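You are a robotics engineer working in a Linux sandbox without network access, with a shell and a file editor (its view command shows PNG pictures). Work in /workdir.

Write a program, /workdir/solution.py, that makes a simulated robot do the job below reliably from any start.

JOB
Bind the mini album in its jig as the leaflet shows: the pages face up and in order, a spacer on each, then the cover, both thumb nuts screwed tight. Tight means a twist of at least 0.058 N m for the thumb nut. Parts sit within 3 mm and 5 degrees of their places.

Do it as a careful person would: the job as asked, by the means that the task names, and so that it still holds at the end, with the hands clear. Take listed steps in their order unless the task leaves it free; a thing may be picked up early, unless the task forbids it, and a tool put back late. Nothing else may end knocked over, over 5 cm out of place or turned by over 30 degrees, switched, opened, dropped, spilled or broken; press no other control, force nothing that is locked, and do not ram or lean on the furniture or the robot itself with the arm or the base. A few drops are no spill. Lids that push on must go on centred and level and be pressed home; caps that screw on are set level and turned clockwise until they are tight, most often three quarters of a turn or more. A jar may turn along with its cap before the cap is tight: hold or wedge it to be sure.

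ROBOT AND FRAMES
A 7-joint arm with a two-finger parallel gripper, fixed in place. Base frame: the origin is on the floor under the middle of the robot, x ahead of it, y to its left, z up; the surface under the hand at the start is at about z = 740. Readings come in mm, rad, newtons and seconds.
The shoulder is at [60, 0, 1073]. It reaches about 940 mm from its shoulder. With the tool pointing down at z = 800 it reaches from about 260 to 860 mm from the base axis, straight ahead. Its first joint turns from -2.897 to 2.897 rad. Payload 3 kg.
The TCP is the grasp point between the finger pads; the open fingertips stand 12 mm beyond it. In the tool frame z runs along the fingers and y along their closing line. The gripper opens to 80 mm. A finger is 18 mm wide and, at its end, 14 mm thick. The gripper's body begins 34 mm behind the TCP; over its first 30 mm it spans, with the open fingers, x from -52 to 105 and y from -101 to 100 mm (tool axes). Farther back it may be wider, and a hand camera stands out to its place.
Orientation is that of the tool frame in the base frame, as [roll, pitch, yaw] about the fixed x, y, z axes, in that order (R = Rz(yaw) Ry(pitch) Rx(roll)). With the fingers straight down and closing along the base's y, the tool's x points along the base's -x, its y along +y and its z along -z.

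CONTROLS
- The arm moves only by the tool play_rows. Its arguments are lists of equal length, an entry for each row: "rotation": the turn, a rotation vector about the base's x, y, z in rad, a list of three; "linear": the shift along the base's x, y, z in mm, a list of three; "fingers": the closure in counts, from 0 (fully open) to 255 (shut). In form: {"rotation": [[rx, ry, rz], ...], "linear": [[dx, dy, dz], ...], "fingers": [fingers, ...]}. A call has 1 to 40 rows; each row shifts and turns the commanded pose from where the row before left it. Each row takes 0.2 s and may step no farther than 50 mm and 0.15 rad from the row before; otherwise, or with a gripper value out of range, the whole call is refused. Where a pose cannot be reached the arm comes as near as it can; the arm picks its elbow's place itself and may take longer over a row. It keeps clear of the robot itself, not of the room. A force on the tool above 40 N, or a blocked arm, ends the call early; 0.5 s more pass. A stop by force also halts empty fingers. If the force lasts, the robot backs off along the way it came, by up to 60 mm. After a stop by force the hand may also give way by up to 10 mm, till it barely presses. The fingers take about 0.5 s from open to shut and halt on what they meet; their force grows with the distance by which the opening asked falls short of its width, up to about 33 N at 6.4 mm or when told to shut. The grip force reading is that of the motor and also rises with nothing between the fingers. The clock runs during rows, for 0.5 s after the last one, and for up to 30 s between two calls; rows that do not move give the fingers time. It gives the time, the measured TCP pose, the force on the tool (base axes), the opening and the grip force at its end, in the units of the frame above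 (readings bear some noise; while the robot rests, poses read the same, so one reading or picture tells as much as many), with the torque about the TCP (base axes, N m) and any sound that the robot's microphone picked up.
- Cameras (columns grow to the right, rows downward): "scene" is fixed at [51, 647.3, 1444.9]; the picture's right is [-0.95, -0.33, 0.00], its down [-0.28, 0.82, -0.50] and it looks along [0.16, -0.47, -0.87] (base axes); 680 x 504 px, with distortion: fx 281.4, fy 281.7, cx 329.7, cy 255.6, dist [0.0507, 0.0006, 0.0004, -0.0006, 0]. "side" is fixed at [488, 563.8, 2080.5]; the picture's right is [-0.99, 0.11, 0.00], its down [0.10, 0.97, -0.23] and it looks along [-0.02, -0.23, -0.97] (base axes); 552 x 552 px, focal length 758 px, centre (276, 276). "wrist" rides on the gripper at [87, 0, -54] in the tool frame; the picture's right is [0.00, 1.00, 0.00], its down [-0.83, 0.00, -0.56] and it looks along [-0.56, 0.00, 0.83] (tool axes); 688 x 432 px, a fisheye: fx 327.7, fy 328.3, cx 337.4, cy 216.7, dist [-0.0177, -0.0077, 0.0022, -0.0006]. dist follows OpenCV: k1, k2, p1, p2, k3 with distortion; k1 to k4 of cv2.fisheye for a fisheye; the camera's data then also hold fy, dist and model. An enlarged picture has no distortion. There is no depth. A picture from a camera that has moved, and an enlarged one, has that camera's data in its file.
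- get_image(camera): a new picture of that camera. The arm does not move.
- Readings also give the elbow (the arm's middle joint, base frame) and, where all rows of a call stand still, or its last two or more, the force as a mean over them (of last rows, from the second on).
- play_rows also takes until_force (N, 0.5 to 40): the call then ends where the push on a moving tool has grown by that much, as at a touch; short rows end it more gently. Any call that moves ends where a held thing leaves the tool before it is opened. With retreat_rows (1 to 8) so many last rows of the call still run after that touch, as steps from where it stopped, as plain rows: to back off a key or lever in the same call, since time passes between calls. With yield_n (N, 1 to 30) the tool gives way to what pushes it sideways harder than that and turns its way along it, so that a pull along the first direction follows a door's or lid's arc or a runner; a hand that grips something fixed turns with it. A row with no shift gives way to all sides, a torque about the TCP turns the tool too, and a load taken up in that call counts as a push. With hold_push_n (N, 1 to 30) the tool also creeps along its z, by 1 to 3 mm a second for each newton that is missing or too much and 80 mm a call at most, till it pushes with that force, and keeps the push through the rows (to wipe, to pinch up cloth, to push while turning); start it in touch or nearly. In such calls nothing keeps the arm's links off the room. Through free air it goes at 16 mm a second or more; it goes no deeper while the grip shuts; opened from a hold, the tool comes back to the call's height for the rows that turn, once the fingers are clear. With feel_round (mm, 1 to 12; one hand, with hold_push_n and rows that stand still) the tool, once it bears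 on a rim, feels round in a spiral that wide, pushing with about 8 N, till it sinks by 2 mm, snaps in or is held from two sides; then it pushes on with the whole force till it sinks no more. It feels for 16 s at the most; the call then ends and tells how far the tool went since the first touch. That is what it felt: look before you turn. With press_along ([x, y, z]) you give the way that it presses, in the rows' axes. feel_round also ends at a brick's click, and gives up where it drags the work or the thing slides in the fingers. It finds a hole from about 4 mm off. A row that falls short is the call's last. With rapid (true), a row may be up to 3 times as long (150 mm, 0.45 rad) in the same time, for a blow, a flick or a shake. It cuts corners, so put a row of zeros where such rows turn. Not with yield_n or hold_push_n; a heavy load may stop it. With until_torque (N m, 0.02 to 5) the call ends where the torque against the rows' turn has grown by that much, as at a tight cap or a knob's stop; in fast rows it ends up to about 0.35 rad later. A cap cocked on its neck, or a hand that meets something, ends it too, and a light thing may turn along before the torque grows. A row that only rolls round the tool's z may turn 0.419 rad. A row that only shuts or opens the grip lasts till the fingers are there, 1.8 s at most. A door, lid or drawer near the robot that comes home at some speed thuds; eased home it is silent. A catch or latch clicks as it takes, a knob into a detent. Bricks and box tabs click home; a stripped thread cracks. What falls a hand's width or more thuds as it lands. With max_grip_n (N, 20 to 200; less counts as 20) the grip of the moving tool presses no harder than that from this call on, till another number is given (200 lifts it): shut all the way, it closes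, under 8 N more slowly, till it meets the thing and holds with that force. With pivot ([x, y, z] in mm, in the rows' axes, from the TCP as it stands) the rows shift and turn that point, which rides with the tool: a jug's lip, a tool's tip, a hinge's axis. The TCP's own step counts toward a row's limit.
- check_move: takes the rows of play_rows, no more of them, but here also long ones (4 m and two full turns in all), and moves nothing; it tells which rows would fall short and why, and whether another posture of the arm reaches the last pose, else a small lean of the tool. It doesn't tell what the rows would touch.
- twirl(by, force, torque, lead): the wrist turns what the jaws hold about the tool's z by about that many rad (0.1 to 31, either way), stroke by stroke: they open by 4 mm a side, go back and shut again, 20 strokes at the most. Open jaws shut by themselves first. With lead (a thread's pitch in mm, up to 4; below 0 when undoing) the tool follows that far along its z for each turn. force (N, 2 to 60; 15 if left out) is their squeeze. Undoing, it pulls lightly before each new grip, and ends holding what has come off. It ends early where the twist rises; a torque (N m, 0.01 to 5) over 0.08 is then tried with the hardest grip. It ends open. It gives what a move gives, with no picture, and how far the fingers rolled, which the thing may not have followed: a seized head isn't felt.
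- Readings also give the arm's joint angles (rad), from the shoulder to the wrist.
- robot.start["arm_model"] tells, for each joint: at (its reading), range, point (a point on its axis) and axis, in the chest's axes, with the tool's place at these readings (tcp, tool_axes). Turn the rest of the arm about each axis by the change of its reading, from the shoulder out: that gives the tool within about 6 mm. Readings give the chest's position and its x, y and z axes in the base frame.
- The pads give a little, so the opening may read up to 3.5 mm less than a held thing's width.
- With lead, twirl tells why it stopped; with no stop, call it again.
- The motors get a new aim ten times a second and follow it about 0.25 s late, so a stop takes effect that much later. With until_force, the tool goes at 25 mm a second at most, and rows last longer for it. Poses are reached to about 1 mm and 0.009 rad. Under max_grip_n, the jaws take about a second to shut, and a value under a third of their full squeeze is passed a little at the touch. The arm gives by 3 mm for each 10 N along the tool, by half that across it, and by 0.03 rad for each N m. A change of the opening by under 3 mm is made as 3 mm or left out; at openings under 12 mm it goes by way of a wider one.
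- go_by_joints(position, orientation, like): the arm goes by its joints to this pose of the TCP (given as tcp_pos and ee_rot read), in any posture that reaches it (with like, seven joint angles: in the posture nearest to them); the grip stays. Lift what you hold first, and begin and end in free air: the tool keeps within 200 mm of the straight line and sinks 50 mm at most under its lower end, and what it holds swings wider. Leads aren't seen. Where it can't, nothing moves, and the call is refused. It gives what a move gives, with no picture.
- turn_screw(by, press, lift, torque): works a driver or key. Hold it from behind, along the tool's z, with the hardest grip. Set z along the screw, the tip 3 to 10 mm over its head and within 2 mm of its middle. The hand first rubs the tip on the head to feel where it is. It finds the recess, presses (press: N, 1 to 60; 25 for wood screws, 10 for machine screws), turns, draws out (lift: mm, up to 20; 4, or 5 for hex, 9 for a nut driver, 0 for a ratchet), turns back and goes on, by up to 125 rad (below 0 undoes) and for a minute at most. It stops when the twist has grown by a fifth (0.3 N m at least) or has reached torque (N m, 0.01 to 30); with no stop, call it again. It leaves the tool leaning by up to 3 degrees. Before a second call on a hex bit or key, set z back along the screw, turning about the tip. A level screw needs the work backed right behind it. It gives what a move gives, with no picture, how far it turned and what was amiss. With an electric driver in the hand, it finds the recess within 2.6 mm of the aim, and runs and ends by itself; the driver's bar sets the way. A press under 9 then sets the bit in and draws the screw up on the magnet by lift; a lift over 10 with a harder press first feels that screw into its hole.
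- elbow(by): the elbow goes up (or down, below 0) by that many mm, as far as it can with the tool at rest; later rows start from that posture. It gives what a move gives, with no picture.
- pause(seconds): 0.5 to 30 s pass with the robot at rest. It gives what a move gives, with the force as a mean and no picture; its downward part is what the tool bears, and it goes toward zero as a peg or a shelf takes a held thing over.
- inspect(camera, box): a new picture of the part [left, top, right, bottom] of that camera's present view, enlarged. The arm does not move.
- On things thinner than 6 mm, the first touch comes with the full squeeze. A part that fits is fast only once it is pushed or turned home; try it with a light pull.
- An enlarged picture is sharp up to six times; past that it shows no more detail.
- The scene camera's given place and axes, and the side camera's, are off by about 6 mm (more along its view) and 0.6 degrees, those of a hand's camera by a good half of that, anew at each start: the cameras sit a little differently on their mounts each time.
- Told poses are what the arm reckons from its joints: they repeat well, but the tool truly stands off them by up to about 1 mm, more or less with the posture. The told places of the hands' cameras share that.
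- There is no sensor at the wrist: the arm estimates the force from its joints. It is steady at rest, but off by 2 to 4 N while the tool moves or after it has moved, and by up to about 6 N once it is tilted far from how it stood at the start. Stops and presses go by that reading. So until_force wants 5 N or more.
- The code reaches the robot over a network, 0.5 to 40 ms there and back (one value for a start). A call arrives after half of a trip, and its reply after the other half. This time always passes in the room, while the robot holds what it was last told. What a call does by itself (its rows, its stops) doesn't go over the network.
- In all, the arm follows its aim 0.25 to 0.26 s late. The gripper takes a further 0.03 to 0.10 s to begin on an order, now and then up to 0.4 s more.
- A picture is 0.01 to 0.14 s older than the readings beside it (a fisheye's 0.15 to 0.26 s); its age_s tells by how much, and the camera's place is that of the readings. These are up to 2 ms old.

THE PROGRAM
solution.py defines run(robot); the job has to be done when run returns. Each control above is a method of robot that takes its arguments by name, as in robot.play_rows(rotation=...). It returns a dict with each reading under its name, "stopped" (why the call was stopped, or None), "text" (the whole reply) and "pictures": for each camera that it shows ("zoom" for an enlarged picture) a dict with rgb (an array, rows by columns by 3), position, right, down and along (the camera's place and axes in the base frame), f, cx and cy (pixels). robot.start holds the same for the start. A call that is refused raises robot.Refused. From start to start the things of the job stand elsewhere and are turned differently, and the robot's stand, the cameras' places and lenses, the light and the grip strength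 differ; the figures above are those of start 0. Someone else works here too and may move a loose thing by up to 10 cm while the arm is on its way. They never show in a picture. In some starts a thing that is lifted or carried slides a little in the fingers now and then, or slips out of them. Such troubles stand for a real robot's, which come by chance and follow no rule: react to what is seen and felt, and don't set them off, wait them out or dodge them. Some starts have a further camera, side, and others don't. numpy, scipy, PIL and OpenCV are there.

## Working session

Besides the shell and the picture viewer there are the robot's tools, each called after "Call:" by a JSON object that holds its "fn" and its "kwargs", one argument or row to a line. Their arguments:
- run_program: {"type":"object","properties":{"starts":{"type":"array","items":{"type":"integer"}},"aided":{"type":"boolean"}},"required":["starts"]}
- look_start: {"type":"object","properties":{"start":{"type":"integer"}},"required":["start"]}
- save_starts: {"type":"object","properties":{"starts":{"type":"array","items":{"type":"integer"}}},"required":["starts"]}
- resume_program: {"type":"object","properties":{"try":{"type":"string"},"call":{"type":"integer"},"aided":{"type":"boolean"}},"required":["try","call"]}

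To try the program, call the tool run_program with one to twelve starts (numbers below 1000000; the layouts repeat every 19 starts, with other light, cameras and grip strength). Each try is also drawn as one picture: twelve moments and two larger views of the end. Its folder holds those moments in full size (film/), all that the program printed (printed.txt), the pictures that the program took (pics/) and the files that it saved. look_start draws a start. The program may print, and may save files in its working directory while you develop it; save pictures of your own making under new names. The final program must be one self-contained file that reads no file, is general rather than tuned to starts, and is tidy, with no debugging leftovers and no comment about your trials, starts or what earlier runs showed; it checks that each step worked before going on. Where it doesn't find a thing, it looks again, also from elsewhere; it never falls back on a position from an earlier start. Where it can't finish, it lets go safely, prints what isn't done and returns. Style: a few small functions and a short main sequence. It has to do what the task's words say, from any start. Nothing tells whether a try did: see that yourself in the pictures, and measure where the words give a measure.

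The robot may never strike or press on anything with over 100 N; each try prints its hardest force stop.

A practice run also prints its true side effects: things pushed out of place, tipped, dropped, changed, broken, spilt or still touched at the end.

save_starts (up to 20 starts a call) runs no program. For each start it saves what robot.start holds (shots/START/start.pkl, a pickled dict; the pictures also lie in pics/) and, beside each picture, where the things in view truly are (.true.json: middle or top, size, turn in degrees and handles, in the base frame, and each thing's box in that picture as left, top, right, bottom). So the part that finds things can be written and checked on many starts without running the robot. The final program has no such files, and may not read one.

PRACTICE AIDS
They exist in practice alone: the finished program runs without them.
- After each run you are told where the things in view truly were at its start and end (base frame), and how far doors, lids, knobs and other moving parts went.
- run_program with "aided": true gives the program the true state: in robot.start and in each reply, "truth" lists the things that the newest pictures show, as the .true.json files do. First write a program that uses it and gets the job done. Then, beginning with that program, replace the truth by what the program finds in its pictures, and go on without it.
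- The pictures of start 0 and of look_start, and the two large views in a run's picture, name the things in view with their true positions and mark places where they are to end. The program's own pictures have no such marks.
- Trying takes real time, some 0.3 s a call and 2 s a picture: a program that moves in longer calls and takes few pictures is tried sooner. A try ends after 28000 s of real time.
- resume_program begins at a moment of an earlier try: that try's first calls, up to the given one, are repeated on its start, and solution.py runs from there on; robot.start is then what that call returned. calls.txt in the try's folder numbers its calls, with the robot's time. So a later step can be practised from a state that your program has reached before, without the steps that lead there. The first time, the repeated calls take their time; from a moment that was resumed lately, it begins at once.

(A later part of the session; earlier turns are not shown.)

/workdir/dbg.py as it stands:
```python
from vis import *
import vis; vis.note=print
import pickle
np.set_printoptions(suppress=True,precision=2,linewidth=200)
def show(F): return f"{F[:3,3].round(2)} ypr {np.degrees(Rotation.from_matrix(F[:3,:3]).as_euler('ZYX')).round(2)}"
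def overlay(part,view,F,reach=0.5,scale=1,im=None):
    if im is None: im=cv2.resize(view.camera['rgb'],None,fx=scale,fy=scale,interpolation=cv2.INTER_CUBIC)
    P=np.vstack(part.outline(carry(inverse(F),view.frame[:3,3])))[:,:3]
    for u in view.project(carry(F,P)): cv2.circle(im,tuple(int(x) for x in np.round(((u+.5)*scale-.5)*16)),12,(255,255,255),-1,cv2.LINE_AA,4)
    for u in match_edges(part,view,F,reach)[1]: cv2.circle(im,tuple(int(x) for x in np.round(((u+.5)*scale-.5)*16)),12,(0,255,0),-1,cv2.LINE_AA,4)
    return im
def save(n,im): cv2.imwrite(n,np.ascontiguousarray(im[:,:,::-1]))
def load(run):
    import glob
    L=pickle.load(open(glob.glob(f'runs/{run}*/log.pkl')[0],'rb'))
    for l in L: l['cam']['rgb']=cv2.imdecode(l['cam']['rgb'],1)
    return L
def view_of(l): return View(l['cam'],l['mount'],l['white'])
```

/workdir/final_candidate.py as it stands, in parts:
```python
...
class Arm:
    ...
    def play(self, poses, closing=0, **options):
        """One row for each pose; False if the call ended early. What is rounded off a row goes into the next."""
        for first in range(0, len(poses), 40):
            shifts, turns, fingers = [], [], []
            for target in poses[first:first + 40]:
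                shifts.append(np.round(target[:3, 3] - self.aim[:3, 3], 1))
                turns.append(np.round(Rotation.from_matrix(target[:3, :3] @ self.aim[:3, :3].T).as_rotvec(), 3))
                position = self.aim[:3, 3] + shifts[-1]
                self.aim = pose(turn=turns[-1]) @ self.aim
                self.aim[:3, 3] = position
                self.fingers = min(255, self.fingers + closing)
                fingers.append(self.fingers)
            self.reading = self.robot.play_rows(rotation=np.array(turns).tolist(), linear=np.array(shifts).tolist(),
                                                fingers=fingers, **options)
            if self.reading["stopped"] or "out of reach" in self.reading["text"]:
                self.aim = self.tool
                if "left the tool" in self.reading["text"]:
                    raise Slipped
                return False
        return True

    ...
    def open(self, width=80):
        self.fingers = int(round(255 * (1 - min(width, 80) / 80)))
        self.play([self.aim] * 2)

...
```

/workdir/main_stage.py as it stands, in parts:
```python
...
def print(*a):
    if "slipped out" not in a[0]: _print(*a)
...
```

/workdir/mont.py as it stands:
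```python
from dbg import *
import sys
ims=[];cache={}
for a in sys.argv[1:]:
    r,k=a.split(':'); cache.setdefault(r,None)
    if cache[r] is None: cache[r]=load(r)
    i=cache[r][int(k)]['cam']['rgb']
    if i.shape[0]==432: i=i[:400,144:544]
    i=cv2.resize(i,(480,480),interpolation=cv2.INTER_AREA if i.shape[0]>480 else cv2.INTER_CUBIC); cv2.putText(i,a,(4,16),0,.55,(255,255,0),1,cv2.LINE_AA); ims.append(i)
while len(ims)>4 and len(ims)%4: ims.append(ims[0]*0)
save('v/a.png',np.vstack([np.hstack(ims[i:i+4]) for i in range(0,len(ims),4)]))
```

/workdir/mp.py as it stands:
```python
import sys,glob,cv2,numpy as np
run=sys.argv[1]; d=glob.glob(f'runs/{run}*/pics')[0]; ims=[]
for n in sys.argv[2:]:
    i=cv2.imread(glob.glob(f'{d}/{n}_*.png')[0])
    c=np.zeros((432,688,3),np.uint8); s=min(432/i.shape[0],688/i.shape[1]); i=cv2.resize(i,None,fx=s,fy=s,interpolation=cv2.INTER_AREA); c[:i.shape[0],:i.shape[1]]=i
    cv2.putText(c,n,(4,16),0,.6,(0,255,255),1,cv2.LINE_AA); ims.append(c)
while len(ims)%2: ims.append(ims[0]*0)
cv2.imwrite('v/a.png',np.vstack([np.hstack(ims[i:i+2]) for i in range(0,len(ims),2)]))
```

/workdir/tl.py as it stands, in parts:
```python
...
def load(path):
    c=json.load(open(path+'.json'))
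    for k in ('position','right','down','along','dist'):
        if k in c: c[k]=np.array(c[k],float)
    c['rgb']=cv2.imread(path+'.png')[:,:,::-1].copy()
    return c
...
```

Call:
{"fn": "run_program", "kwargs": {
  "starts": [280,277]
}}

```text
start 280: the program ran to its end; ended at 1453 s after 520 calls; force stops 0; side effects: none; picture: runs/081_start280/film.png
truly, at the start (base frame, mm): heart page middle [387.0, 378.0, 755.0], turned -44.0 degrees; spacer strip middle [368.0, 148.0, 754.0], turned -56.0 degrees; star page middle [639.0, 22.0, 755.0], turned -47.0 degrees; spacer strip middle [396.0, 167.0, 754.0], turned -56.0 degrees; leaf page middle [322.0, 315.0, 755.0], turned -47.0 degrees; spacer strip middle [424.0, 186.0, 754.0], turned -56.0 degrees; butterfly page middle [764.0, 151.0, 755.0], turned -41.0 degrees; spacer strip middle [452.0, 205.0, 754.0], turned -56.0 degrees; flower page middle [451.0, 440.0, 755.0], turned -48.0 degrees; spacer strip middle [480.0, 225.0, 754.0], turned -56.0 degrees; album cover middle [702.0, 86.0, 753.0], turned -43.0 degrees; thumb nut middle [245.0, 379.0, 746.0], turned -103.0 degrees; thumb nut middle [540.0, 110.0, 746.0], turned 158.0 degrees; page rest middle [387.0, 378.0, 746.0], turned -46.0 degrees; spacer rest middle [424.0, 186.0, 746.0], turned -56.0 degrees; album back middle [559.0, 258.0, 778.0], turned -45.0 degrees
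truly, at the end (base frame, mm): heart page middle [560.0, 258.0, 762.0], turned -45.0 degrees; spacer strip middle [575.0, 272.0, 786.0], turned -45.0 degrees; star page middle [560.0, 258.0, 768.0], turned -45.0 degrees; spacer strip middle [575.0, 272.0, 781.0], turned -45.0 degrees; leaf page middle [560.0, 258.0, 774.0], turned -45.0 degrees; spacer strip middle [575.0, 272.0, 775.0], turned -45.0 degrees; butterfly page middle [560.0, 257.0, 780.0], turned -45.0 degrees; spacer strip middle [575.0, 273.0, 769.0], turned -45.0 degrees; flower page middle [560.0, 258.0, 785.0], turned -45.0 degrees; spacer strip middle [575.0, 273.0, 763.0], turned -45.0 degrees; album cover middle [560.0, 257.0, 790.0], turned -45.0 degrees; thumb nut middle [606.0, 241.0, 797.0], turned 26.0 degrees; thumb nut middle [543.0, 305.0, 797.0], turned -26.0 degrees; album back middle [560.0, 258.0, 778.0], turned -45.0 degrees; spacer rest middle [424.0, 186.0, 746.0], turned -55.0 degrees; page rest middle [387.0, 378.0, 746.0], turned -46.0 degrees
The heart page slipped out of the fingers; looking for it.
The spacer strip slipped out of the fingers; looking for it.

start 277: the program ran to its end; ended at 1027 s after 357 calls; force stops 0; side effects: none; picture: runs/081_start277/film.png
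truly, at the start (base frame, mm): heart page middle [408.0, 21.0, 755.0], turned -81.0 degrees; spacer strip middle [313.0, -175.0, 754.0], turned -82.0 degrees; star page middle [320.0, -450.0, 755.0], turned -87.0 degrees; spacer strip middle [347.0, -170.0, 754.0], turned -82.0 degrees; leaf page middle [319.0, 10.0, 755.0], turned -84.0 degrees; spacer strip middle [380.0, -166.0, 754.0], turned -82.0 degrees; butterfly page middle [499.0, -430.0, 755.0], turned -81.0 degrees; spacer strip middle [414.0, -161.0, 754.0], turned -82.0 degrees; flower page middle [497.0, 31.0, 755.0], turned -85.0 degrees; spacer strip middle [448.0, -157.0, 754.0], turned -82.0 degrees; album cover middle [410.0, -440.0, 753.0], turned -83.0 degrees; thumb nut middle [617.0, -266.0, 746.0], turned 136.0 degrees; thumb nut middle [461.0, -276.0, 746.0], turned -70.0 degrees; album back middle [528.0, -213.0, 778.0], turned -90.0 degrees; page rest middle [410.0, -440.0, 746.0], turned -84.0 degrees; spacer rest middle [380.0, -166.0, 746.0], turned -82.0 degrees
truly, at the end (base frame, mm): heart page middle [528.0, -213.0, 762.0], turned -90.0 degrees; spacer strip middle [549.0, -214.0, 786.0], turned -90.0 degrees; star page middle [528.0, -213.0, 768.0], turned -90.0 degrees; spacer strip middle [549.0, -213.0, 781.0], turned -90.0 degrees; leaf page middle [528.0, -213.0, 774.0], turned -90.0 degrees; spacer strip middle [549.0, -213.0, 775.0], turned -90.0 degrees; butterfly page middle [528.0, -213.0, 780.0], turned -90.0 degrees; spacer strip middle [549.0, -213.0, 763.0], turned -90.0 degrees; flower page middle [528.0, -214.0, 785.0], turned -90.0 degrees; spacer strip middle [549.0, -213.0, 769.0], turned -90.0 degrees; album cover middle [528.0, -214.0, 790.0], turned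 -90.0 degrees; thumb nut middle [549.0, -258.0, 797.0], turned -24.0 degrees; thumb nut middle [549.0, -168.0, 797.0], turned 114.0 degrees; album back middle [528.0, -213.0, 778.0], turned -90.0 degrees; spacer rest middle [380.0, -166.0, 746.0], turned -82.0 degrees; leaflet middle [790.0, -258.0, 873.0], turned -102.0 degrees
```

```bash
cd /workdir && cp final_v080.py solution.py; ls runs/080_start280/pics/*.png | sed 's/.*\///; s/.png//' | awk -F_ '$1>20 && $1<156 || $1>310 && $1<370' | tr '\n' ' '; echo; grep -v "seen\|pair\|holes\|spine\|posts" runs/081_start280/notes.txt | awk -F'[][]' '$2>=9 && $2<=60' | cut -c1-175 | head -80
```

```text
021_zoom 025_wrist 028_zoom 038_zoom 040_zoom 042_zoom 045_zoom 047_zoom 049_zoom 052_zoom 054_zoom 056_zoom 059_zoom 061_zoom 063_zoom 066_zoom 070_zoom 077_zoom 080_wrist 083_zoom 092_zoom 094_zoom 096_zoom 100_zoom 107_zoom 109_wrist 112_zoom 121_zoom 124_wrist 126_zoom 135_zoom 137_zoom 139_zoom 141_zoom 145_zoom 152_zoom 154_wrist 312_zoom 314_wrist 317_zoom 327_zoom 329_wrist 339_wrist 341_zoom 349_zoom 351_zoom 353_zoom 356_zoom 363_zoom 365_wrist 367_zoom 
[9] hold -3.79 [-204.81  -37.63   -5.1 ] ypr [1.13 0.03 0.04] lean 0.0 0.0 1.0 [100.6  88.6  57.6 109.6 108.8]
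[10] close heart page 0.88 [387.04 377.95 753.45] ypr [-43.86  -0.11  -0.27]
[10] at grip [ 0.   0.  -0.4] [0.5, -0.9, 1.0]
[10] STOP stopped in row 7: the held thing left the tool; the commanded pose is now the measured one [559.5, 258.0, 820.5] [1.2, 0.0, -0.8] 40.4 55.1
[11] PLACED heart page [-1.49 -1.89  3.32] ypr [-0.03  0.28  4.15] [0.04, 0.06, 0.04, 0.03, 0.02, 0.04, 0.03, 0.01, 0.03] 61.5
[12] hold -11.15 [-21.8  -11.83   7.81] ypr [-0.95  0.04  0.07] lean 0.0 0.0 1.0 [ 4.3  8.4 19.3 22.4 91.3]
[13] close heart page 0.94 [535.52 266.42 765.02] ypr [-45.47   3.05   1.4 ]
[13] at grip [-0.4  0.2 -0. ] [1.2, -0.5, -1.1]
[14]   level 44 err [[0.04, -0.01, -0.06], [0.04, -0.14, -0.04]] q 0.89 off [[0.04, -0.01], [0.04, -0.14]] F -1.5 held [-0.2 -0.   8.6] 57.1
[15]   level 37.5 err [[0.04, 0.17, -0.33], [0.04, 0.05, -0.29]] q 0.82 off [[0.04, 0.17], [0.04, 0.05]] F 1.0 held [-0.7  0.2  8.7] 57.1
[16]   level 34 err [[0.03, -0.13, 0.49], [0.03, -0.2, 0.43]] q 0.83 off [[0.03, -0.13], [0.03, -0.2]] F -0.5 held [-0.7 -0.1  8.6] 57.1
[17]   level 28.5 err [[-0.42, 0.23, 1.39], [-0.42, 0.28, 1.25]] q 0.84 off [[-0.42, 0.23], [-0.42, 0.28]] F -0.3 held [-0.1  0.3  7.7] 57.1
[18] PLACED heart page [0.24 0.14 0.52] ypr [0.05 0.02 0.02] [0.96, 0.96, 0.96, 0.96, 0.66, 0.05, 0.05, 0.04, 0.01] 109.8
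[19] hold -5.95 [-31.99 -79.63  -2.78] ypr [-10.47   0.03   0.04] lean 0.0 14.0 -1.0 [ 9.4 15.5 47.7 50.7 80.8]
[20] close spacer strip 0.82 [480.62 224.52 756.05] ypr [-55.6   -0.21  -0.16]
[20] at grip [-0.   0.2 -0.1] [0.4, 0.2, 0.1]
[21]   level 44 err [[-0.38, 0.51, -0.3], [-0.38, 0.41, -0.66]] q 0.72 off [[-0.38, 0.51], [-0.38, 0.41]] F 0.4 held [-14.6  -0.    8.9] 15.0
[22]   level 37.5 err [[0.16, 0.13, 0.15], [0.16, -0.02, -0.29]] q 0.88 off [[0.16, 0.13], [0.16, -0.02]] F 0.5 held [-14.6   0.2   9. ] 15.0
[23]   level 34 err [[0.55, -0.51, -0.28], [0.55, 0.12, -0.28]] q 0.89 off [[0.55, -0.51], [0.55, 0.12]] F 0.0 held [-14.3   0.4   8.8] 15.0
[24]   level 28.5 err [[-0.2, 0.18, 0.22], [-0.2, 0.26, -0.21]] q 0.79 off [[-0.2, 0.18], [-0.2, 0.26]] F 0.3 held [-14.3   0.2   8.5] 15.0
[25] PLACED spacer strip [ 0.13 -0.2   0.23] ypr [-0.01 -0.01 -0.  ] [0.95, 0.95, 0.01, 0.01, 0.0, 0.03, 0.03, 0.0] 156.0
[26] hold -3.25 [ 223.74 -110.63   -3.37] ypr [-2.13  0.05  0.04] lean 0.0 0.0 1.0 [109.4  95.9  69.2  50.9  74.8]
[27] close star page 0.95 [638.71  22.15 753.69] ypr [-47.33  -0.23  -0.12]
[27] at grip [-0.3  0.1  0.1] [0.3, -1.0, -0.7]
[28]   level 44 err [[0.53, -0.33, 0.3], [0.53, -0.75, 0.17]] q 0.85 off [[0.53, -0.33], [0.53, -0.75]] F -1.3 held [0.3 0.  8.8] 57.1
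[29]   level 37.5 err [[0.03, 0.24, 0.17], [0.03, 0.43, 0.25]] q 0.75 off [[0.03, 0.24], [0.03, 0.43]] F 0.4 held [-0.1 -0.   8.5] 57.1
[30]   level 34 err [[-0.29, 0.5, -0.46], [-0.29, 0.71, -0.43]] q 0.76 off [[-0.29, 0.5], [-0.29, 0.71]] F 0.3 held [-0.2  0.1  9. ] 57.1
[31]   level 28.5 err [[-0.28, 0.12, 0.04], [-0.28, 0.08, 0.26]] q 0.81 off [[-0.28, 0.12], [-0.28, 0.08]] F -0.1 held [0.1 0.1 8.7] 57.1
[32] PLACED star page [ 0.26 -0.23  0.4 ] ypr [0.   0.01 0.06] [0.87, 0.87, 0.88, 0.35, 0.37, 0.07, 0.06] 204.1
[33] hold -5.84 [ -37.44 -113.09   -3.85] ypr [-10.59   0.03   0.04] lean 0.0 0.0 1.0 [36.  20.3 52.7 51.7 79.8]
[34] close spacer strip 0.83 [452.34 205.88 756.24] ypr [-55.58   0.12   0.63]
[34] at grip [ 0.3 -0.4  0.3] [0.3, -0.6, 0.9]
[35]   level 44 err [[0.23, -0.05, -0.42], [0.23, 0.04, -0.27]] q 0.88 off [[0.23, -0.05], [0.23, 0.04]] F 1.1 held [ 0.3 -0.1  9.1] 15.0
[36]   level 37.5 err [[0.05, 0.19, 0.09], [0.05, 0.28, 0.02]] q 0.88 off [[0.05, 0.19], [0.05, 0.28]] F 1.2 held [ 0.6 -0.   8.9] 15.0
[37]   level 34 err [[-0.15, 0.13, -0.32], [-0.15, 0.22, -0.37]] q 0.88 off [[-0.15, 0.13], [-0.15, 0.22]] F 0.7 held [0.4 0.1 9. ] 15.0
[38] FAR 0.65 0.88 [ 0.04 -0.04  0.61] ypr [-0.07 -0.83 -0.67]
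[38]   level 28.5 err [[0.08, 0.32, 0.24], [0.07, 0.18, 1.42]] q 0.88 off [[0.08, 0.32], [0.07, 0.18]] F -0.4 held [0.5 0.1 8.5] 15.0
[39] PLACED spacer strip [-0.19 -0.3   0.21] ypr [0.01 0.01 0.  ] [0.96, 0.96, 0.01, 0.01, 0.03, 0.03, 0.0] 250.4
[40] hold -3.64 [-206.72 -126.68   -3.91] ypr [-1.58  0.02  0.03] lean 0.0 0.0 1.0 [ 98.7  85.9  67.7 108.1 105.8]
[41] close leaf page 0.95 [322.23 314.94 753.25] ypr [-46.89  -0.06  -0.4 ]
[41] at grip [ 0.2 -0.1  0.3] [0.2, -0.4, 0.9]
[42]   level 44 err [[0.11, 0.02, 0.81], [0.11, 0.08, 1.08]] q 0.84 off [[0.11, 0.02], [0.11, 0.08]] F 0.1 held [0.1 0.  8.3] 57.1
[43]   level 37.5 err [[-0.33, 0.15, 0.11], [-0.33, 0.28, -0.12]] q 0.82 off [[-0.33, 0.15], [-0.33, 0.28]] F 0.3 held [ 0.2 -0.1  8.6] 57.1
[44]   level 34 err [[0.13, -0.08, 0.44], [0.12, 0.07, 0.15]] q 0.81 off [[0.13, -0.08], [0.12, 0.07]] F 1.0 held [0.2 0.2 8.1] 57.1
[45]   level 28.5 err [[0.59, -0.05, -0.19], [0.59, -0.01, 0.2]] q 0.79 off [[0.59, -0.05], [0.59, -0.01]] F -0.6 held [0.4 0.1 8.2] 57.1
[46] PLACED leaf page [-0.08 -0.31  0.41] ypr [0.02 0.07 0.  ] [0.94, 0.94, 0.94, 0.36, 0.36, 0.08] 297.9
[47] hold -5.48 [ -56.6  -211.49    2.68] ypr [-10.11   0.03   0.04] lean 0.0 0.0 1.0 [132.2  54.2 140.2 131.2 131.3]
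[48] close spacer strip 0.86 [368.29 148.37 756.39] ypr [-55.57   0.26   0.32]
[48] at grip [ 0.  -0.1  0.1] [1.7, -0.4, 0.2]
[48] STOP stopped in row 4: the held thing left the tool; the commanded pose is now the measured one [368.6, 148.4, 802.6] [1.4, -0.8, -1.0] 0.0 319.7
[49] PLACED spacer strip [ 0.01  0.12 16.04] ypr [ 0.01 -0.04  0.  ] [0.0, 0.0, 0.0, 0.02, 0.02, 0.0] 326.7
[50] hold -13.1 [ -55.5  -211.32   -2.98] ypr [-10.54   0.03   0.04] lean 0.0 0.0 1.0 [131.3  53.3 139.3 130.3 125.6]
[51] close spacer strip 0.79 [370.06 149.21 756.13] ypr [-55.55   0.14   0.39]
[51] STOP stopped in row 22: the force on the tool changed by as much as was asked; the commanded po [369.9, 149.3, 768.3] [1.0, -0.8, 1.2] 19.8 344.1
[51] at grip [-0.1  0.1  3.7] [1.0, -0.8, 1.2]
[51] GRASP FAILED 19.8
[52] hold -14.63 [ -52.42 -179.14   -5.22] ypr [-10.48   0.02   0.04] lean 0.0 0.0 1.0 [ 99.2  40.4 107.2  98.2 109.4]
[53] close spacer strip 0.86 [396.29 167.33 756.06] ypr [-55.62   0.1    0.42]
[53] STOP stopped in row 22: the force on the tool changed by as much as was asked; the commanded po [395.9, 167.6, 768.3] [0.7, 0.3, 1.1] 20.4 367.2
[53] at grip [-0.3  0.3  3.7] [0.7, 0.3, 1.1]
[53] GRASP FAILED 20.4
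[54] hold -15.13 [ -50.35 -179.72   -2.66] ypr [-10.36   0.03   0.04] lean 0.0 0.0 -1.0 [ 99.5  42.7 107.5  98.5 111.9]
[55] close spacer strip 0.83 [396.73 166.83 755.74] ypr [-55.66  -0.04   0.05]
[55] STOP stopped in row 22: the force on the tool changed by as much as was asked; the commanded po [397.1, 167.4, 768.0] [1.7, -1.0, 1.2] 20.4 390.1
[55] at grip [0.4 0.6 3.8] [1.7, -1.0, 1.2]
[55] GRASP FAILED 20.4
[57] hold -17.91 [ -55.68 -211.77   -2.58] ypr [-10.56   0.03   0.04] lean 0.0 0.0 -1.0 [131.8  53.8 139.8 130.8 126. ]
[58] close spacer strip 0.74 [369.97 148.62 754.7 ] ypr [-55.78   0.55   0.02]
[58] STOP stopped in row 22: the force on the tool changed by as much as was asked; the commanded po [370.6, 148.5, 768.2] [1.0, 0.1, 0.5] 20.0 418.2
[58] at grip [ 0.6 -0.1  5. ] [1.0, 0.1, 0.5]
[58] GRASP FAILED 20.0
[59] hold -17.25 [ -55.53 -211.97   -3.5 ] ypr [-10.81   0.03   0.05] lean 0.0 14.0 -1.0 [131.6  55.5 139.6 130.6 125.1]
[59] STOP stopped in row 35: the force on the tool changed by as much as was asked; the commanded po [365.8, 145.8, 768.4] [-0.6, -0.4, -0.4] 0.0 444.6
[59] touch [-0.5  0.4  1.4] [-0.6, -0.4, -0.4]
[59] slid [-19.7 -13.4  -0. ] [2.1, 1.2, 4.7]
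[60] hold -14.38 [ -51.81 -179.61   -1.61] ypr [-10.67   0.04   0.04] lean 0.0 -14.0 1.0 [ 99.3  42.6 107.3  98.3 113. ]
[60] STOP stopped in row 36: the force on the tool changed by as much as was asked; the commanded po [392.2, 165.5, 768.4] [1.3, -1.1, 0.2] 0.0 474.6
[60] touch [ 0.4 -0.1 -0.5] [1.3, -1.1, 0.2]
[60] slid [-20.7 -14.1  -0. ] [2.6, -0.8, 7.0]
```

```bash
cd /workdir && grep -v "seen\|pair\|holes\|spine\|posts" runs/081_start280/notes.txt | awk -F'[][]' '$2>=61 && $2<=90' | cut -c1-165 | head -50; python mont.py 081_start280:48 081_start280:51 081_start280:53 081_start280:55
```

```text
[61] hold -12.77 [ -44.54 -146.59   -2.94] ypr [-10.43   0.03   0.04] lean 0.0 0.0 1.0 [ 65.8  24.7  73.8  64.8 107.6]
[62] close spacer strip 0.83 [423.74 186.31 756.48] ypr [-55.59   0.32   0.42]
[62] at grip [-0.2 -0.1  0.3] [1.2, -1.7, 1.0]
[63]   level 44 err [[0.47, -0.8, -1.28], [0.47, -0.28, -0.48]] q 0.89 off [[0.47, -0.8], [0.47, -0.28]] F 1.4 held [-0.4 -0.   9.4] 15.0
[64]   level 37.5 err [[-0.51, -0.27, -0.12], [-0.51, 0.2, -0.27]] q 0.87 off [[-0.51, -0.27], [-0.51, 0.2]] F 1.1 held [0.1 0.2 9.5] 15.0
[65]   level 34 err [[0.52, 0.28, 0.26], [0.52, -0.03, 0.05]] q 0.88 off [[0.52, 0.28], [0.52, -0.03]] F 1.7 held [-0.  -0.2  9.2] 15.0
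[66] FAR 0.66 0.88 [ 0.04 -0.04  0.78] ypr [-0.09 -1.04 -1.45]
[66]   level 28.5 err [[-0.41, 0.75, -0.11], [-0.43, 0.48, 1.55]] q 0.88 off [[-0.41, 0.75], [-0.43, 0.48]] F 0.4 held [-0.   0.1  8.5] 15.0
[67] PLACED spacer strip [0.21 0.33 0.1 ] ypr [ 0.   -0.08  0.  ] [0.94, 0.95, 0.0, 0.02, 0.02, 0.0] 529.1
[68] hold -2.62 [221.42  68.69  -4.24] ypr [3.99 0.01 0.05] lean 0.0 0.0 1.0 [33.6  8.4 66.8 43.8 73.6]
[69] close butterfly page 0.9 [764.44 151.04 753.69] ypr [-41.31  -0.09  -0.34]
[69] at grip [0.3 0.  0.5] [0.8, 0.4, 0.2]
[70]   level 44 err [[-0.05, 0.23, 0.66], [-0.05, 0.44, 0.51]] q 0.86 off [[-0.05, 0.23], [-0.05, 0.44]] F 0.5 held [0.1 0.1 7.7] 57.1
[71]   level 37.5 err [[0.17, -0.26, -0.41], [0.16, -0.05, -0.53]] q 0.83 off [[0.17, -0.26], [0.16, -0.05]] F 0.7 held [-0.  -0.1  7.7] 57.1
[72]   level 34 err [[-0.35, -0.05, -0.37], [-0.35, 0.18, -0.52]] q 0.83 off [[-0.35, -0.05], [-0.35, 0.18]] F 0.5 held [0.1 0.1 7.7] 57.1
[73]   level 28.5 err [[-0.21, 0.24, -0.37], [-0.22, 0.02, 0.95]] q 0.83 off [[-0.21, 0.24], [-0.22, 0.02]] F 0.3 held [ 0.4 -0.1  7.9] 57.1
[74] PLACED butterfly page [0.36 0.22 0.14] ypr [ 0.16  0.06 -0.09] [0.96, 0.96, 0.96, 0.37, 0.05] 576.7
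[75] hold -2.41 [ -54.26 -204.22   -3.28] ypr [-10.68   0.03   0.04] lean 0.0 0.0 1.0 [123.9  46.9 131.9 122.9 124.3]
[76] close spacer strip 0.79 [376.52 153.53 756.15] ypr [-55.64   0.09   0.4 ]
[76] at grip [0.2 0.2 0.3] [-0.2, -0.9, 0.5]
[77]   level 44 err [[-0.1, 0.37, -0.72], [-0.1, 0.22, 0.05]] q 0.84 off [[-0.1, 0.37], [-0.1, 0.22]] F 0.6 held [-0.2 -0.1  8.8] 15.0
[78]   level 37.5 err [[0.24, 0.08, 0.28], [0.24, -0.06, -0.2]] q 0.87 off [[0.24, 0.08], [0.24, -0.06]] F -0.1 held [-0.   0.2  9. ] 15.0
[79]   level 34 err [[0.23, 0.12, 0.11], [0.23, -0.02, -0.38]] q 0.87 off [[0.23, 0.12], [0.23, -0.02]] F -0.1 held [-0.2  0.1  9.1] 15.0
[80] FAR 0.64 0.88 [ 0.02 -0.02  0.45] ypr [-0.04 -0.54 -1.05]
[80]   level 28.5 err [[0.16, -0.12, -0.02], [0.16, -0.37, 1.07]] q 0.88 off [[0.16, -0.12], [0.16, -0.37]] F -0.7 held [-0.1  0.3  8.6] 15.0
[81] PLACED spacer strip [ 0.29  0.28 -0.16] ypr [-0.02  0.01  0.  ] [0.96, 0.96, 0.02, 0.0, 0.0] 622.3
[82] hold -3.54 [-204.59   52.33   -3.27] ypr [-2.58  0.05  0.04] lean 0.0 0.0 1.0 [68.  30.  57.8 91.  98.8]
[83] close flower page 1.0 [451.28 440.95 753.7 ] ypr [-47.86  -0.21  -0.36]
[83] at grip [0.1 0.3 0.3] [1.2, -0.6, 1.3]
[84]   level 44 err [[-0.14, 0.5, 1.02], [-0.14, 0.41, 0.71]] q 0.86 off [[-0.14, 0.5], [-0.14, 0.41]] F 0.3 held [-0.1 -0.   8.2] 57.1
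[85]   level 37.5 err [[0.05, 0.39, -0.48], [0.05, 0.3, -0.16]] q 0.85 off [[0.05, 0.39], [0.05, 0.3]] F -0.3 held [-0.   0.4  8.5] 57.1
[86]   level 34 err [[-0.0, -0.51, -0.01], [-0.0, -0.49, -0.14]] q 0.83 off [[-0.0, -0.51], [-0.0, -0.49]] F 1.2 held [-0.3  0.1  8.4] 57.1
[87]   level 28.5 err [[0.01, 0.48, 0.28], [0.01, 0.38, 0.29]] q 0.84 off [[0.01, 0.48], [0.01, 0.38]] F -0.7 held [-0.2  0.2  8. ] 57.1
[88] PLACED flower page [-0.37  0.39 -0.25] ypr [-0.04  0.06 -0.16] [0.95, 0.95, 0.95, 0.95] 669.6
[89] hold 0.31 [ -59.68 -231.57   -4.22] ypr [-10.45   0.03   0.04] lean 0.0 0.0 1.0 [152.1  74.1 160.1 151.1 131.1]
[90] close spacer strip 0.9 [349.19 134.63 745.54] ypr [-55.63   1.01  -0.08]
[90] STOP stopped in row 26: the force on the tool changed by as much as was asked; the commanded po [349.2, 134.8, 756.4] [1.2, -0.8, 0.2] 20.0 688.0
[90] at grip [-0.1  0.3  2.4] [1.2, -0.8, 0.2]
[90] GRASP FAILED 0.0
```

View /workdir/v/a.png

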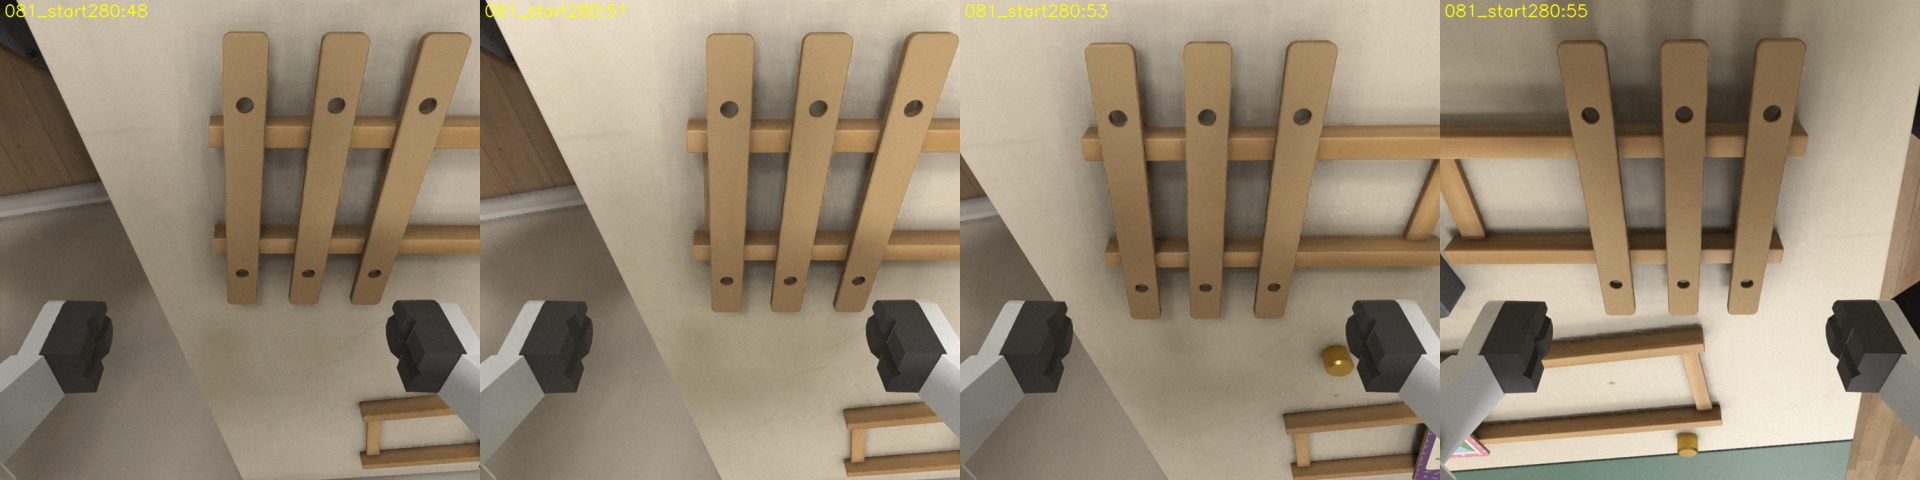

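```bash
cd /workdir && python mp.py 080_start280 045 063 329 339; awk '$1>=28 && $1<=70' runs/080_start280/calls.txt | tr '\n' ';' | sed 's/play_rows/p/g'; python - <<'E'
import json
for n in '038 040 042 045 047 049 052 054 056 059 061 063 066 070'.split():
    c=json.load(open(f'runs/080_start280/pics/{n}_zoom.json')); print(n,[round(x,1) for x in c['position']],end='; ')
E
```

```text
28 54.6 s p;29 56.0 s p;30 56.0 s inspect;31 57.9 s p;32 57.9 s inspect;33 59.6 s p;34 59.6 s inspect;35 61.2 s p;36 61.2 s inspect;37 63.0 s p;38 63.0 s inspect;39 64.9 s p;40 64.9 s inspect;41 66.6 s p;42 66.6 s inspect;43 68.5 s p;44 68.5 s inspect;45 70.5 s p;46 70.5 s inspect;47 72.4 s p;48 72.4 s inspect;49 74.2 s p;50 74.2 s inspect;51 76.1 s p;52 76.1 s inspect;53 77.8 s p;54 77.8 s inspect;55 83.5 s p;56 84.8 s p;57 84.8 s inspect;58 87.3 s p;59 88.2 s p;60 89.7 s p;61 93.2 s p;62 94.3 s p;63 94.3 s inspect;64 97.2 s p;65 97.2 s get_image;66 102.6 s p;67 102.6 s inspect;68 105.8 s p;69 111.1 s p;70 113.6 s p;038 [497.2, 320.5, 866.2]; 040 [496.8, 320.5, 860.7]; 042 [498.6, 321.8, 865.5]; 045 [498.5, 322.0, 860.4]; 047 [496.9, 321.1, 863.8]; 049 [496.7, 320.5, 859.8]; 052 [498.5, 321.4, 862.9]; 054 [498.0, 321.7, 859.0]; 056 [495.9, 322.4, 862.0]; 059 [496.0, 321.6, 858.4]; 061 [497.1, 320.6, 861.9]; 063 [496.9, 320.0, 855.6]; 066 [496.0, 320.8, 852.4]; 070 [496.0, 321.1, 845.9]; 
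```

View /workdir/v/a.png

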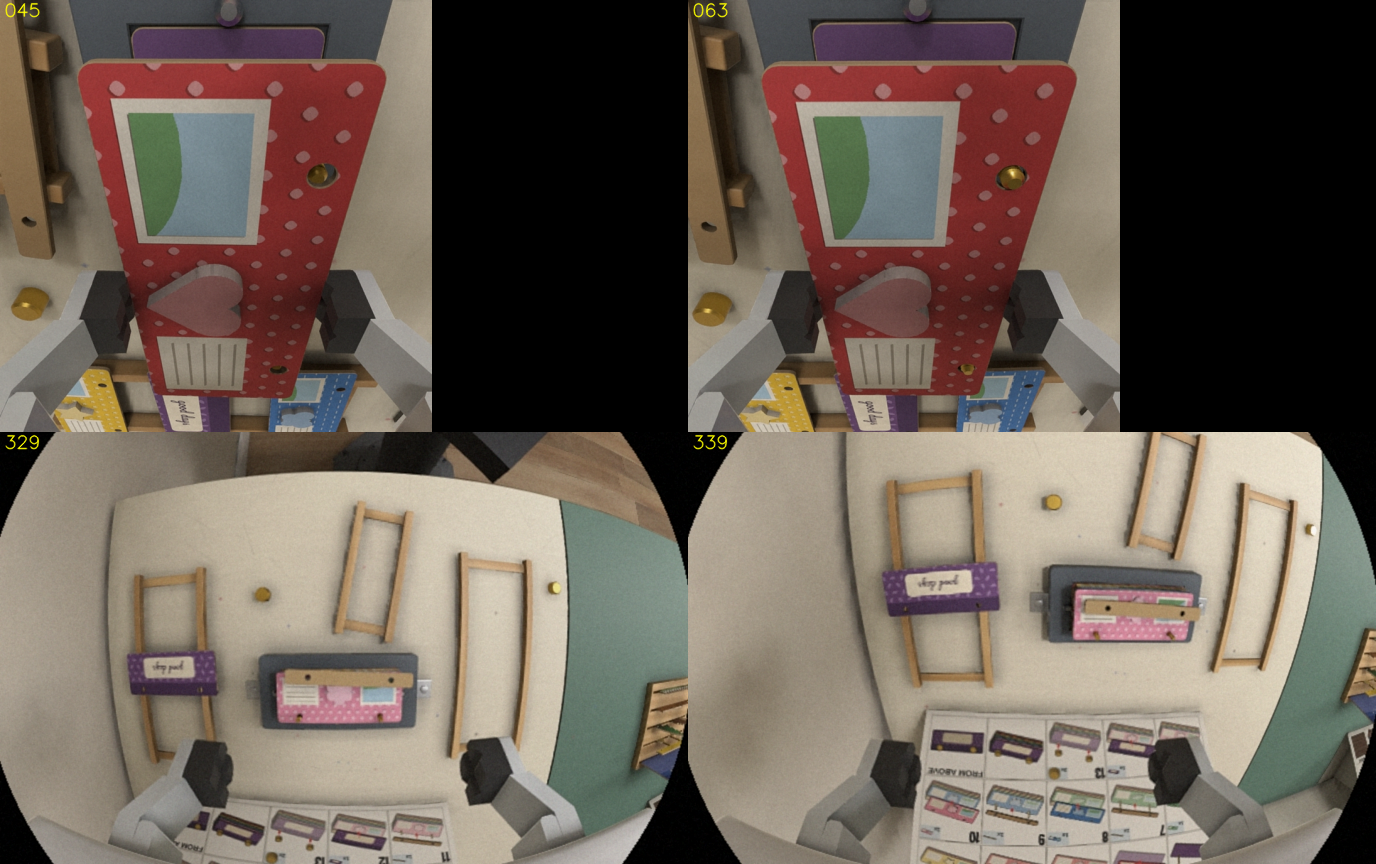

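```bash
cd /workdir && python - <<'E'
L=[l.split() for l in open('runs/080_start280/calls.txt')]
p=0;o=[]
for n,t,_,c in L:
    t=float(t); o.append((int(n),f"{n}:{t-p:.1f}" if c=='play_rows' else f"{n}:{c[:3].upper()}" + (f"{t-p:.0f}" if c=='twirl' else ''))); p=t
print(' '.join(s for n,s in o if 18<n<125 or 245<n))
E
```

```text
19:1.6 20:4.1 21:GET 22:5.9 23:INS 24:1.6 25:5.5 26:5.1 27:1.9 28:2.5 29:1.4 30:INS 31:1.9 32:INS 33:1.7 34:INS 35:1.6 36:INS 37:1.8 38:INS 39:1.9 40:INS 41:1.7 42:INS 43:1.9 44:INS 45:2.0 46:INS 47:1.9 48:INS 49:1.8 50:INS 51:1.9 52:INS 53:1.7 54:INS 55:5.7 56:1.3 57:INS 58:2.5 59:0.9 60:1.5 61:3.5 62:1.1 63:INS 64:2.9 65:GET 66:5.4 67:INS 68:3.2 69:5.3 70:2.5 71:1.7 72:2.2 73:1.3 74:INS 75:1.5 76:INS 77:1.7 78:INS 79:5.5 80:1.3 81:INS 82:2.6 83:1.2 84:1.5 85:3.5 86:1.3 87:INS 88:2.6 89:GET 90:6.1 91:INS 92:1.2 93:5.5 94:5.1 95:2.2 96:1.1 97:3.5 98:1.0 99:INS 100:2.7 101:GET 102:6.3 103:INS 104:1.4 105:5.5 106:5.5 107:1.9 108:2.9 109:1.5 110:INS 111:1.5 112:INS 113:2.0 114:INS 115:1.7 116:INS 117:5.7 118:1.3 119:INS 120:2.6 121:0.9 122:1.5 123:3.5 124:1.1 246:1.3 247:INS 248:2.5 249:GET 250:6.6 251:INS 252:1.0 253:5.5 254:5.3 255:1.9 256:2.8 257:1.5 258:INS 259:2.0 260:INS 261:1.8 262:INS 263:5.7 264:1.3 265:INS 266:1.6 267:1.1 268:1.4 269:3.5 270:1.1 271:INS 272:2.7 273:GET 274:6.5 275:INS 276:3.2 277:5.3 278:2.1 279:1.7 280:2.0 281:0.9 282:0.7 283:3.5 284:1.3 285:INS 286:2.5 287:GET 288:8.0 289:1.3 290:7.8 291:1.1 292:2.5 293:2.1 294:1.3 295:3.7 296:GET 297:7.1 298:INS 299:1.4 300:5.2 301:2.3 302:1.1 303:1.5 304:1.5 305:INS 306:1.8 307:INS 308:1.7 309:INS 310:5.7 311:1.3 312:INS 313:1.5 314:1.1 315:1.3 316:3.5 317:1.3 318:INS 319:2.5 320:GET 321:6.5 322:INS 323:1.2 324:5.3 325:5.3 326:2.0 327:2.7 328:1.3 329:INS 330:1.9 331:INS 332:1.8 333:INS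 334:5.8 335:1.3 336:INS 337:1.6 338:1.5 339:1.3 340:3.5 341:1.1 342:INS 343:2.6 344:GET 345:4.3 346:INS 347:3.5 348:5.5 349:2.7 350:1.9 351:3.7 352:INS 353:1.3 354:2.1 355:0.9 356:TWI35 357:1.1 358:TWI28 359:1.1 360:TWI34 361:1.1 362:TWI29 363:1.1 364:TWI42 365:1.2 366:TWI10 367:0.9 368:1.1 369:1.7 370:1.3 371:INS 372:2.4 373:GET 374:4.4 375:INS 376:1.4 377:5.5 378:2.5 379:1.9 380:4.7 381:INS 382:1.3 383:1.9 384:0.9 385:TWI36 386:1.1 387:TWI28 388:1.1 389:TWI36 390:1.1 391:TWI28 392:1.1 393:TWI41 394:1.1 395:TWI11 396:0.9 397:1.1 398:1.5 399:1.1 400:INS 401:3.9 402:1.1 403:2.5 404:2.7 405:TWI11 406:1.1 407:TWI11 408:0.8 409:1.2 410:3.9 411:1.3 412:INS 413:1.6 414:INS
```

```bash
cd /workdir && cat > solution.py <<'E'
def run(robot):
    r=robot.start
    print(r["tcp_pos"],r["force"],r["width"],r["stopped"])
E
```

```text
(no output)
```

Call:
{"fn": "resume_program", "kwargs": {
  "try": "080_start280",
  "call": 301
}}

```text
start 280: the program ran to its end; ended at 569 s after 0 calls; force stops 2, the hardest at 40 N; side effects: album spacer is still touched; picture: runs/082_start280/film.png
truly, at the start (base frame, mm): heart page middle [387.0, 378.0, 755.0], turned -44.0 degrees; spacer strip middle [368.0, 148.0, 754.0], turned -56.0 degrees; star page middle [639.0, 22.0, 755.0], turned -47.0 degrees; spacer strip middle [396.0, 167.0, 754.0], turned -56.0 degrees; leaf page middle [322.0, 315.0, 755.0], turned -47.0 degrees; spacer strip middle [424.0, 186.0, 754.0], turned -56.0 degrees; butterfly page middle [764.0, 151.0, 755.0], turned -41.0 degrees; spacer strip middle [452.0, 205.0, 754.0], turned -56.0 degrees; flower page middle [451.0, 440.0, 755.0], turned -48.0 degrees; spacer strip middle [480.0, 225.0, 754.0], turned -56.0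 degrees; album cover middle [702.0, 86.0, 753.0], turned -43.0 degrees; thumb nut middle [245.0, 379.0, 746.0], turned -103.0 degrees; thumb nut middle [540.0, 110.0, 746.0], turned 158.0 degrees; page rest middle [387.0, 378.0, 746.0], turned -46.0 degrees; spacer rest middle [424.0, 186.0, 746.0], turned -56.0 degrees; album back middle [559.0, 258.0, 778.0], turned -45.0 degrees
truly, at the end (base frame, mm): heart page middle [559.0, 259.0, 762.0], turned -45.0 degrees; spacer strip middle [547.0, 259.0, 790.0], turned -48.0 degrees; star page middle [559.0, 258.0, 768.0], turned -45.0 degrees; spacer strip middle [574.0, 273.0, 780.0], turned -45.0 degrees; leaf page middle [559.0, 259.0, 773.0], turned -45.0 degrees; spacer strip middle [574.0, 273.0, 774.0], turned -45.0 degrees; butterfly page middle [559.0, 259.0, 779.0], turned -45.0 degrees; spacer strip middle [574.0, 273.0, 769.0], turned -45.0 degrees; flower page middle [560.0, 259.0, 785.0], turned -45.0 degrees; spacer strip middle [574.0, 273.0, 763.0], turned -45.0 degrees; album cover middle [702.0, 86.0, 753.0], turned -43.0 degrees; thumb nut middle [245.0, 379.0, 746.0], turned -103.0 degrees; thumb nut middle [540.0, 110.0, 746.0], turned 158.0 degrees; album back middle [560.0, 258.0, 778.0], turned -45.0 degrees; spacer rest middle [424.0, 186.0, 746.0], turned -56.0 degrees; page rest middle [387.0, 378.0, 746.0], turned -46.0 degrees
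[537.3, 270.2, 799.8] [0.5, -0.9, 0.3] 14.8 None
```

Call:
{"fn": "resume_program", "kwargs": {
  "try": "080_start280",
  "call": 280
}}

```text
start 280: the program ran to its end; ended at 516 s after 0 calls; force stops 2, the hardest at 40 N; side effects: none; picture: runs/083_start280/film.png
truly, at the start (base frame, mm): heart page middle [387.0, 378.0, 755.0], turned -44.0 degrees; spacer strip middle [368.0, 148.0, 754.0], turned -56.0 degrees; star page middle [639.0, 22.0, 755.0], turned -47.0 degrees; spacer strip middle [396.0, 167.0, 754.0], turned -56.0 degrees; leaf page middle [322.0, 315.0, 755.0], turned -47.0 degrees; spacer strip middle [424.0, 186.0, 754.0], turned -56.0 degrees; butterfly page middle [764.0, 151.0, 755.0], turned -41.0 degrees; spacer strip middle [452.0, 205.0, 754.0], turned -56.0 degrees; flower page middle [451.0, 440.0, 755.0], turned -48.0 degrees; spacer strip middle [480.0, 225.0, 754.0], turned -56.0 degrees; album cover middle [702.0, 86.0, 753.0], turned -43.0 degrees; thumb nut middle [245.0, 379.0, 746.0], turned -103.0 degrees; thumb nut middle [540.0, 110.0, 746.0], turned 158.0 degrees; page rest middle [387.0, 378.0, 746.0], turned -46.0 degrees; spacer rest middle [424.0, 186.0, 746.0], turned -56.0 degrees; album back middle [559.0, 258.0, 778.0], turned -45.0 degrees
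truly, at the end (base frame, mm): heart page middle [558.0, 258.0, 762.0], turned -45.0 degrees; spacer strip middle [534.0, 250.0, 790.0], turned -48.0 degrees; star page middle [558.0, 258.0, 768.0], turned -45.0 degrees; spacer strip middle [573.0, 273.0, 780.0], turned -45.0 degrees; leaf page middle [558.0, 258.0, 773.0], turned -45.0 degrees; spacer strip middle [573.0, 273.0, 774.0], turned -45.0 degrees; butterfly page middle [558.0, 258.0, 779.0], turned -45.0 degrees; spacer strip middle [573.0, 273.0, 769.0], turned -45.0 degrees; flower page middle [558.0, 258.0, 785.0], turned -45.0 degrees; spacer strip middle [573.0, 273.0, 763.0], turned -45.0 degrees; album cover middle [702.0, 86.0, 753.0], turned -43.0 degrees; thumb nut middle [245.0, 379.0, 746.0], turned -103.0 degrees; thumb nut middle [540.0, 110.0, 746.0], turned 158.0 degrees; album back middle [559.0, 258.0, 778.0], turned -45.0 degrees; spacer rest middle [424.0, 186.0, 746.0], turned -56.0 degrees; page rest middle [387.0, 378.0, 746.0], turned -46.0 degrees
[572.5, 273.3, 833.9] [0.4, 0.0, 0.4] 0.0 stopped in row 8: the held thing left the tool; the commanded pose is now the measured one
```

Call:
{"fn": "resume_program", "kwargs": {
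  "try": "080_start280",
  "call": 95
}}

```text
start 280: the program ran to its end; ended at 162 s after 0 calls; force stops 2, the hardest at 40 N; side effects: none; picture: runs/084_start280/film.png
truly, at the start (base frame, mm): heart page middle [387.0, 378.0, 755.0], turned -44.0 degrees; spacer strip middle [368.0, 148.0, 754.0], turned -56.0 degrees; star page middle [639.0, 22.0, 755.0], turned -47.0 degrees; spacer strip middle [396.0, 167.0, 754.0], turned -56.0 degrees; leaf page middle [322.0, 315.0, 755.0], turned -47.0 degrees; spacer strip middle [424.0, 186.0, 754.0], turned -56.0 degrees; butterfly page middle [764.0, 151.0, 755.0], turned -41.0 degrees; spacer strip middle [452.0, 205.0, 754.0], turned -56.0 degrees; flower page middle [451.0, 440.0, 755.0], turned -48.0 degrees; spacer strip middle [480.0, 225.0, 754.0], turned -56.0 degrees; album cover middle [702.0, 86.0, 753.0], turned -43.0 degrees; thumb nut middle [245.0, 379.0, 746.0], turned -103.0 degrees; thumb nut middle [540.0, 110.0, 746.0], turned 158.0 degrees; page rest middle [387.0, 378.0, 746.0], turned -46.0 degrees; spacer rest middle [424.0, 186.0, 746.0], turned -56.0 degrees; album back middle [559.0, 258.0, 778.0], turned -45.0 degrees
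truly, at the end (base frame, mm): heart page middle [558.0, 258.0, 762.0], turned -45.0 degrees; spacer strip middle [368.0, 148.0, 754.0], turned -56.0 degrees; star page middle [639.0, 22.0, 755.0], turned -47.0 degrees; spacer strip middle [396.0, 167.0, 754.0], turned -56.0 degrees; leaf page middle [322.0, 315.0, 755.0], turned -47.0 degrees; spacer strip middle [424.0, 186.0, 754.0], turned -56.0 degrees; butterfly page middle [764.0, 151.0, 755.0], turned -41.0 degrees; spacer strip middle [452.0, 205.0, 754.0], turned -56.0 degrees; flower page middle [451.0, 440.0, 755.0], turned -48.0 degrees; spacer strip middle [573.0, 273.0, 763.0], turned -45.0 degrees; album cover middle [702.0, 86.0, 753.0], turned -43.0 degrees; thumb nut middle [245.0, 379.0, 746.0], turned -103.0 degrees; thumb nut middle [540.0, 110.0, 746.0], turned 158.0 degrees; page rest middle [702.0, 86.0, 746.0], turned -44.0 degrees; album back middle [559.0, 258.0, 778.0], turned -45.0 degrees; spacer rest middle [424.0, 186.0, 746.0], turned -56.0 degrees
[639.0, 22.3, 834.9] [0.2, -0.8, 0.4] 42.2 stopped in row 7: the held thing left the tool; the commanded pose is now the measured one
```

Call:
{"fn": "resume_program", "kwargs": {
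  "try": "080_start280",
  "call": 47
}}

```text
start 280: the program ran to its end; ended at 72 s after 0 calls; force stops 2, the hardest at 40 N; side effects: album heart is still touched; picture: runs/085_start280/film.png
truly, at the start (base frame, mm): heart page middle [387.0, 378.0, 755.0], turned -44.0 degrees; spacer strip middle [368.0, 148.0, 754.0], turned -56.0 degrees; star page middle [639.0, 22.0, 755.0], turned -47.0 degrees; spacer strip middle [396.0, 167.0, 754.0], turned -56.0 degrees; leaf page middle [322.0, 315.0, 755.0], turned -47.0 degrees; spacer strip middle [424.0, 186.0, 754.0], turned -56.0 degrees; butterfly page middle [764.0, 151.0, 755.0], turned -41.0 degrees; spacer strip middle [452.0, 205.0, 754.0], turned -56.0 degrees; flower page middle [451.0, 440.0, 755.0], turned -48.0 degrees; spacer strip middle [480.0, 225.0, 754.0], turned -56.0 degrees; album cover middle [702.0, 86.0, 753.0], turned -43.0 degrees; thumb nut middle [245.0, 379.0, 746.0], turned -103.0 degrees; thumb nut middle [540.0, 110.0, 746.0], turned 158.0 degrees; page rest middle [387.0, 378.0, 746.0], turned -46.0 degrees; spacer rest middle [424.0, 186.0, 746.0], turned -56.0 degrees; album back middle [559.0, 258.0, 778.0], turned -45.0 degrees
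truly, at the end (base frame, mm): heart page middle [558.0, 260.0, 802.0], turned -45.0 degrees; spacer strip middle [368.0, 148.0, 754.0], turned -56.0 degrees; star page middle [639.0, 22.0, 755.0], turned -47.0 degrees; spacer strip middle [396.0, 167.0, 754.0], turned -56.0 degrees; leaf page middle [322.0, 315.0, 755.0], turned -47.0 degrees; spacer strip middle [424.0, 186.0, 754.0], turned -56.0 degrees; butterfly page middle [764.0, 151.0, 755.0], turned -41.0 degrees; spacer strip middle [452.0, 205.0, 754.0], turned -56.0 degrees; flower page middle [451.0, 440.0, 755.0], turned -48.0 degrees; spacer strip middle [480.0, 225.0, 754.0], turned -56.0 degrees; album cover middle [702.0, 86.0, 753.0], turned -43.0 degrees; thumb nut middle [245.0, 379.0, 746.0], turned -103.0 degrees; thumb nut middle [540.0, 110.0, 746.0], turned 158.0 degrees; album back middle [559.0, 258.0, 778.0], turned -45.0 degrees; spacer rest middle [424.0, 186.0, 746.0], turned -56.0 degrees; page rest middle [387.0, 378.0, 746.0], turned -46.0 degrees
[557.7, 260.3, 807.1] [-0.2, 0.1, 7.4] 57.1 None
```

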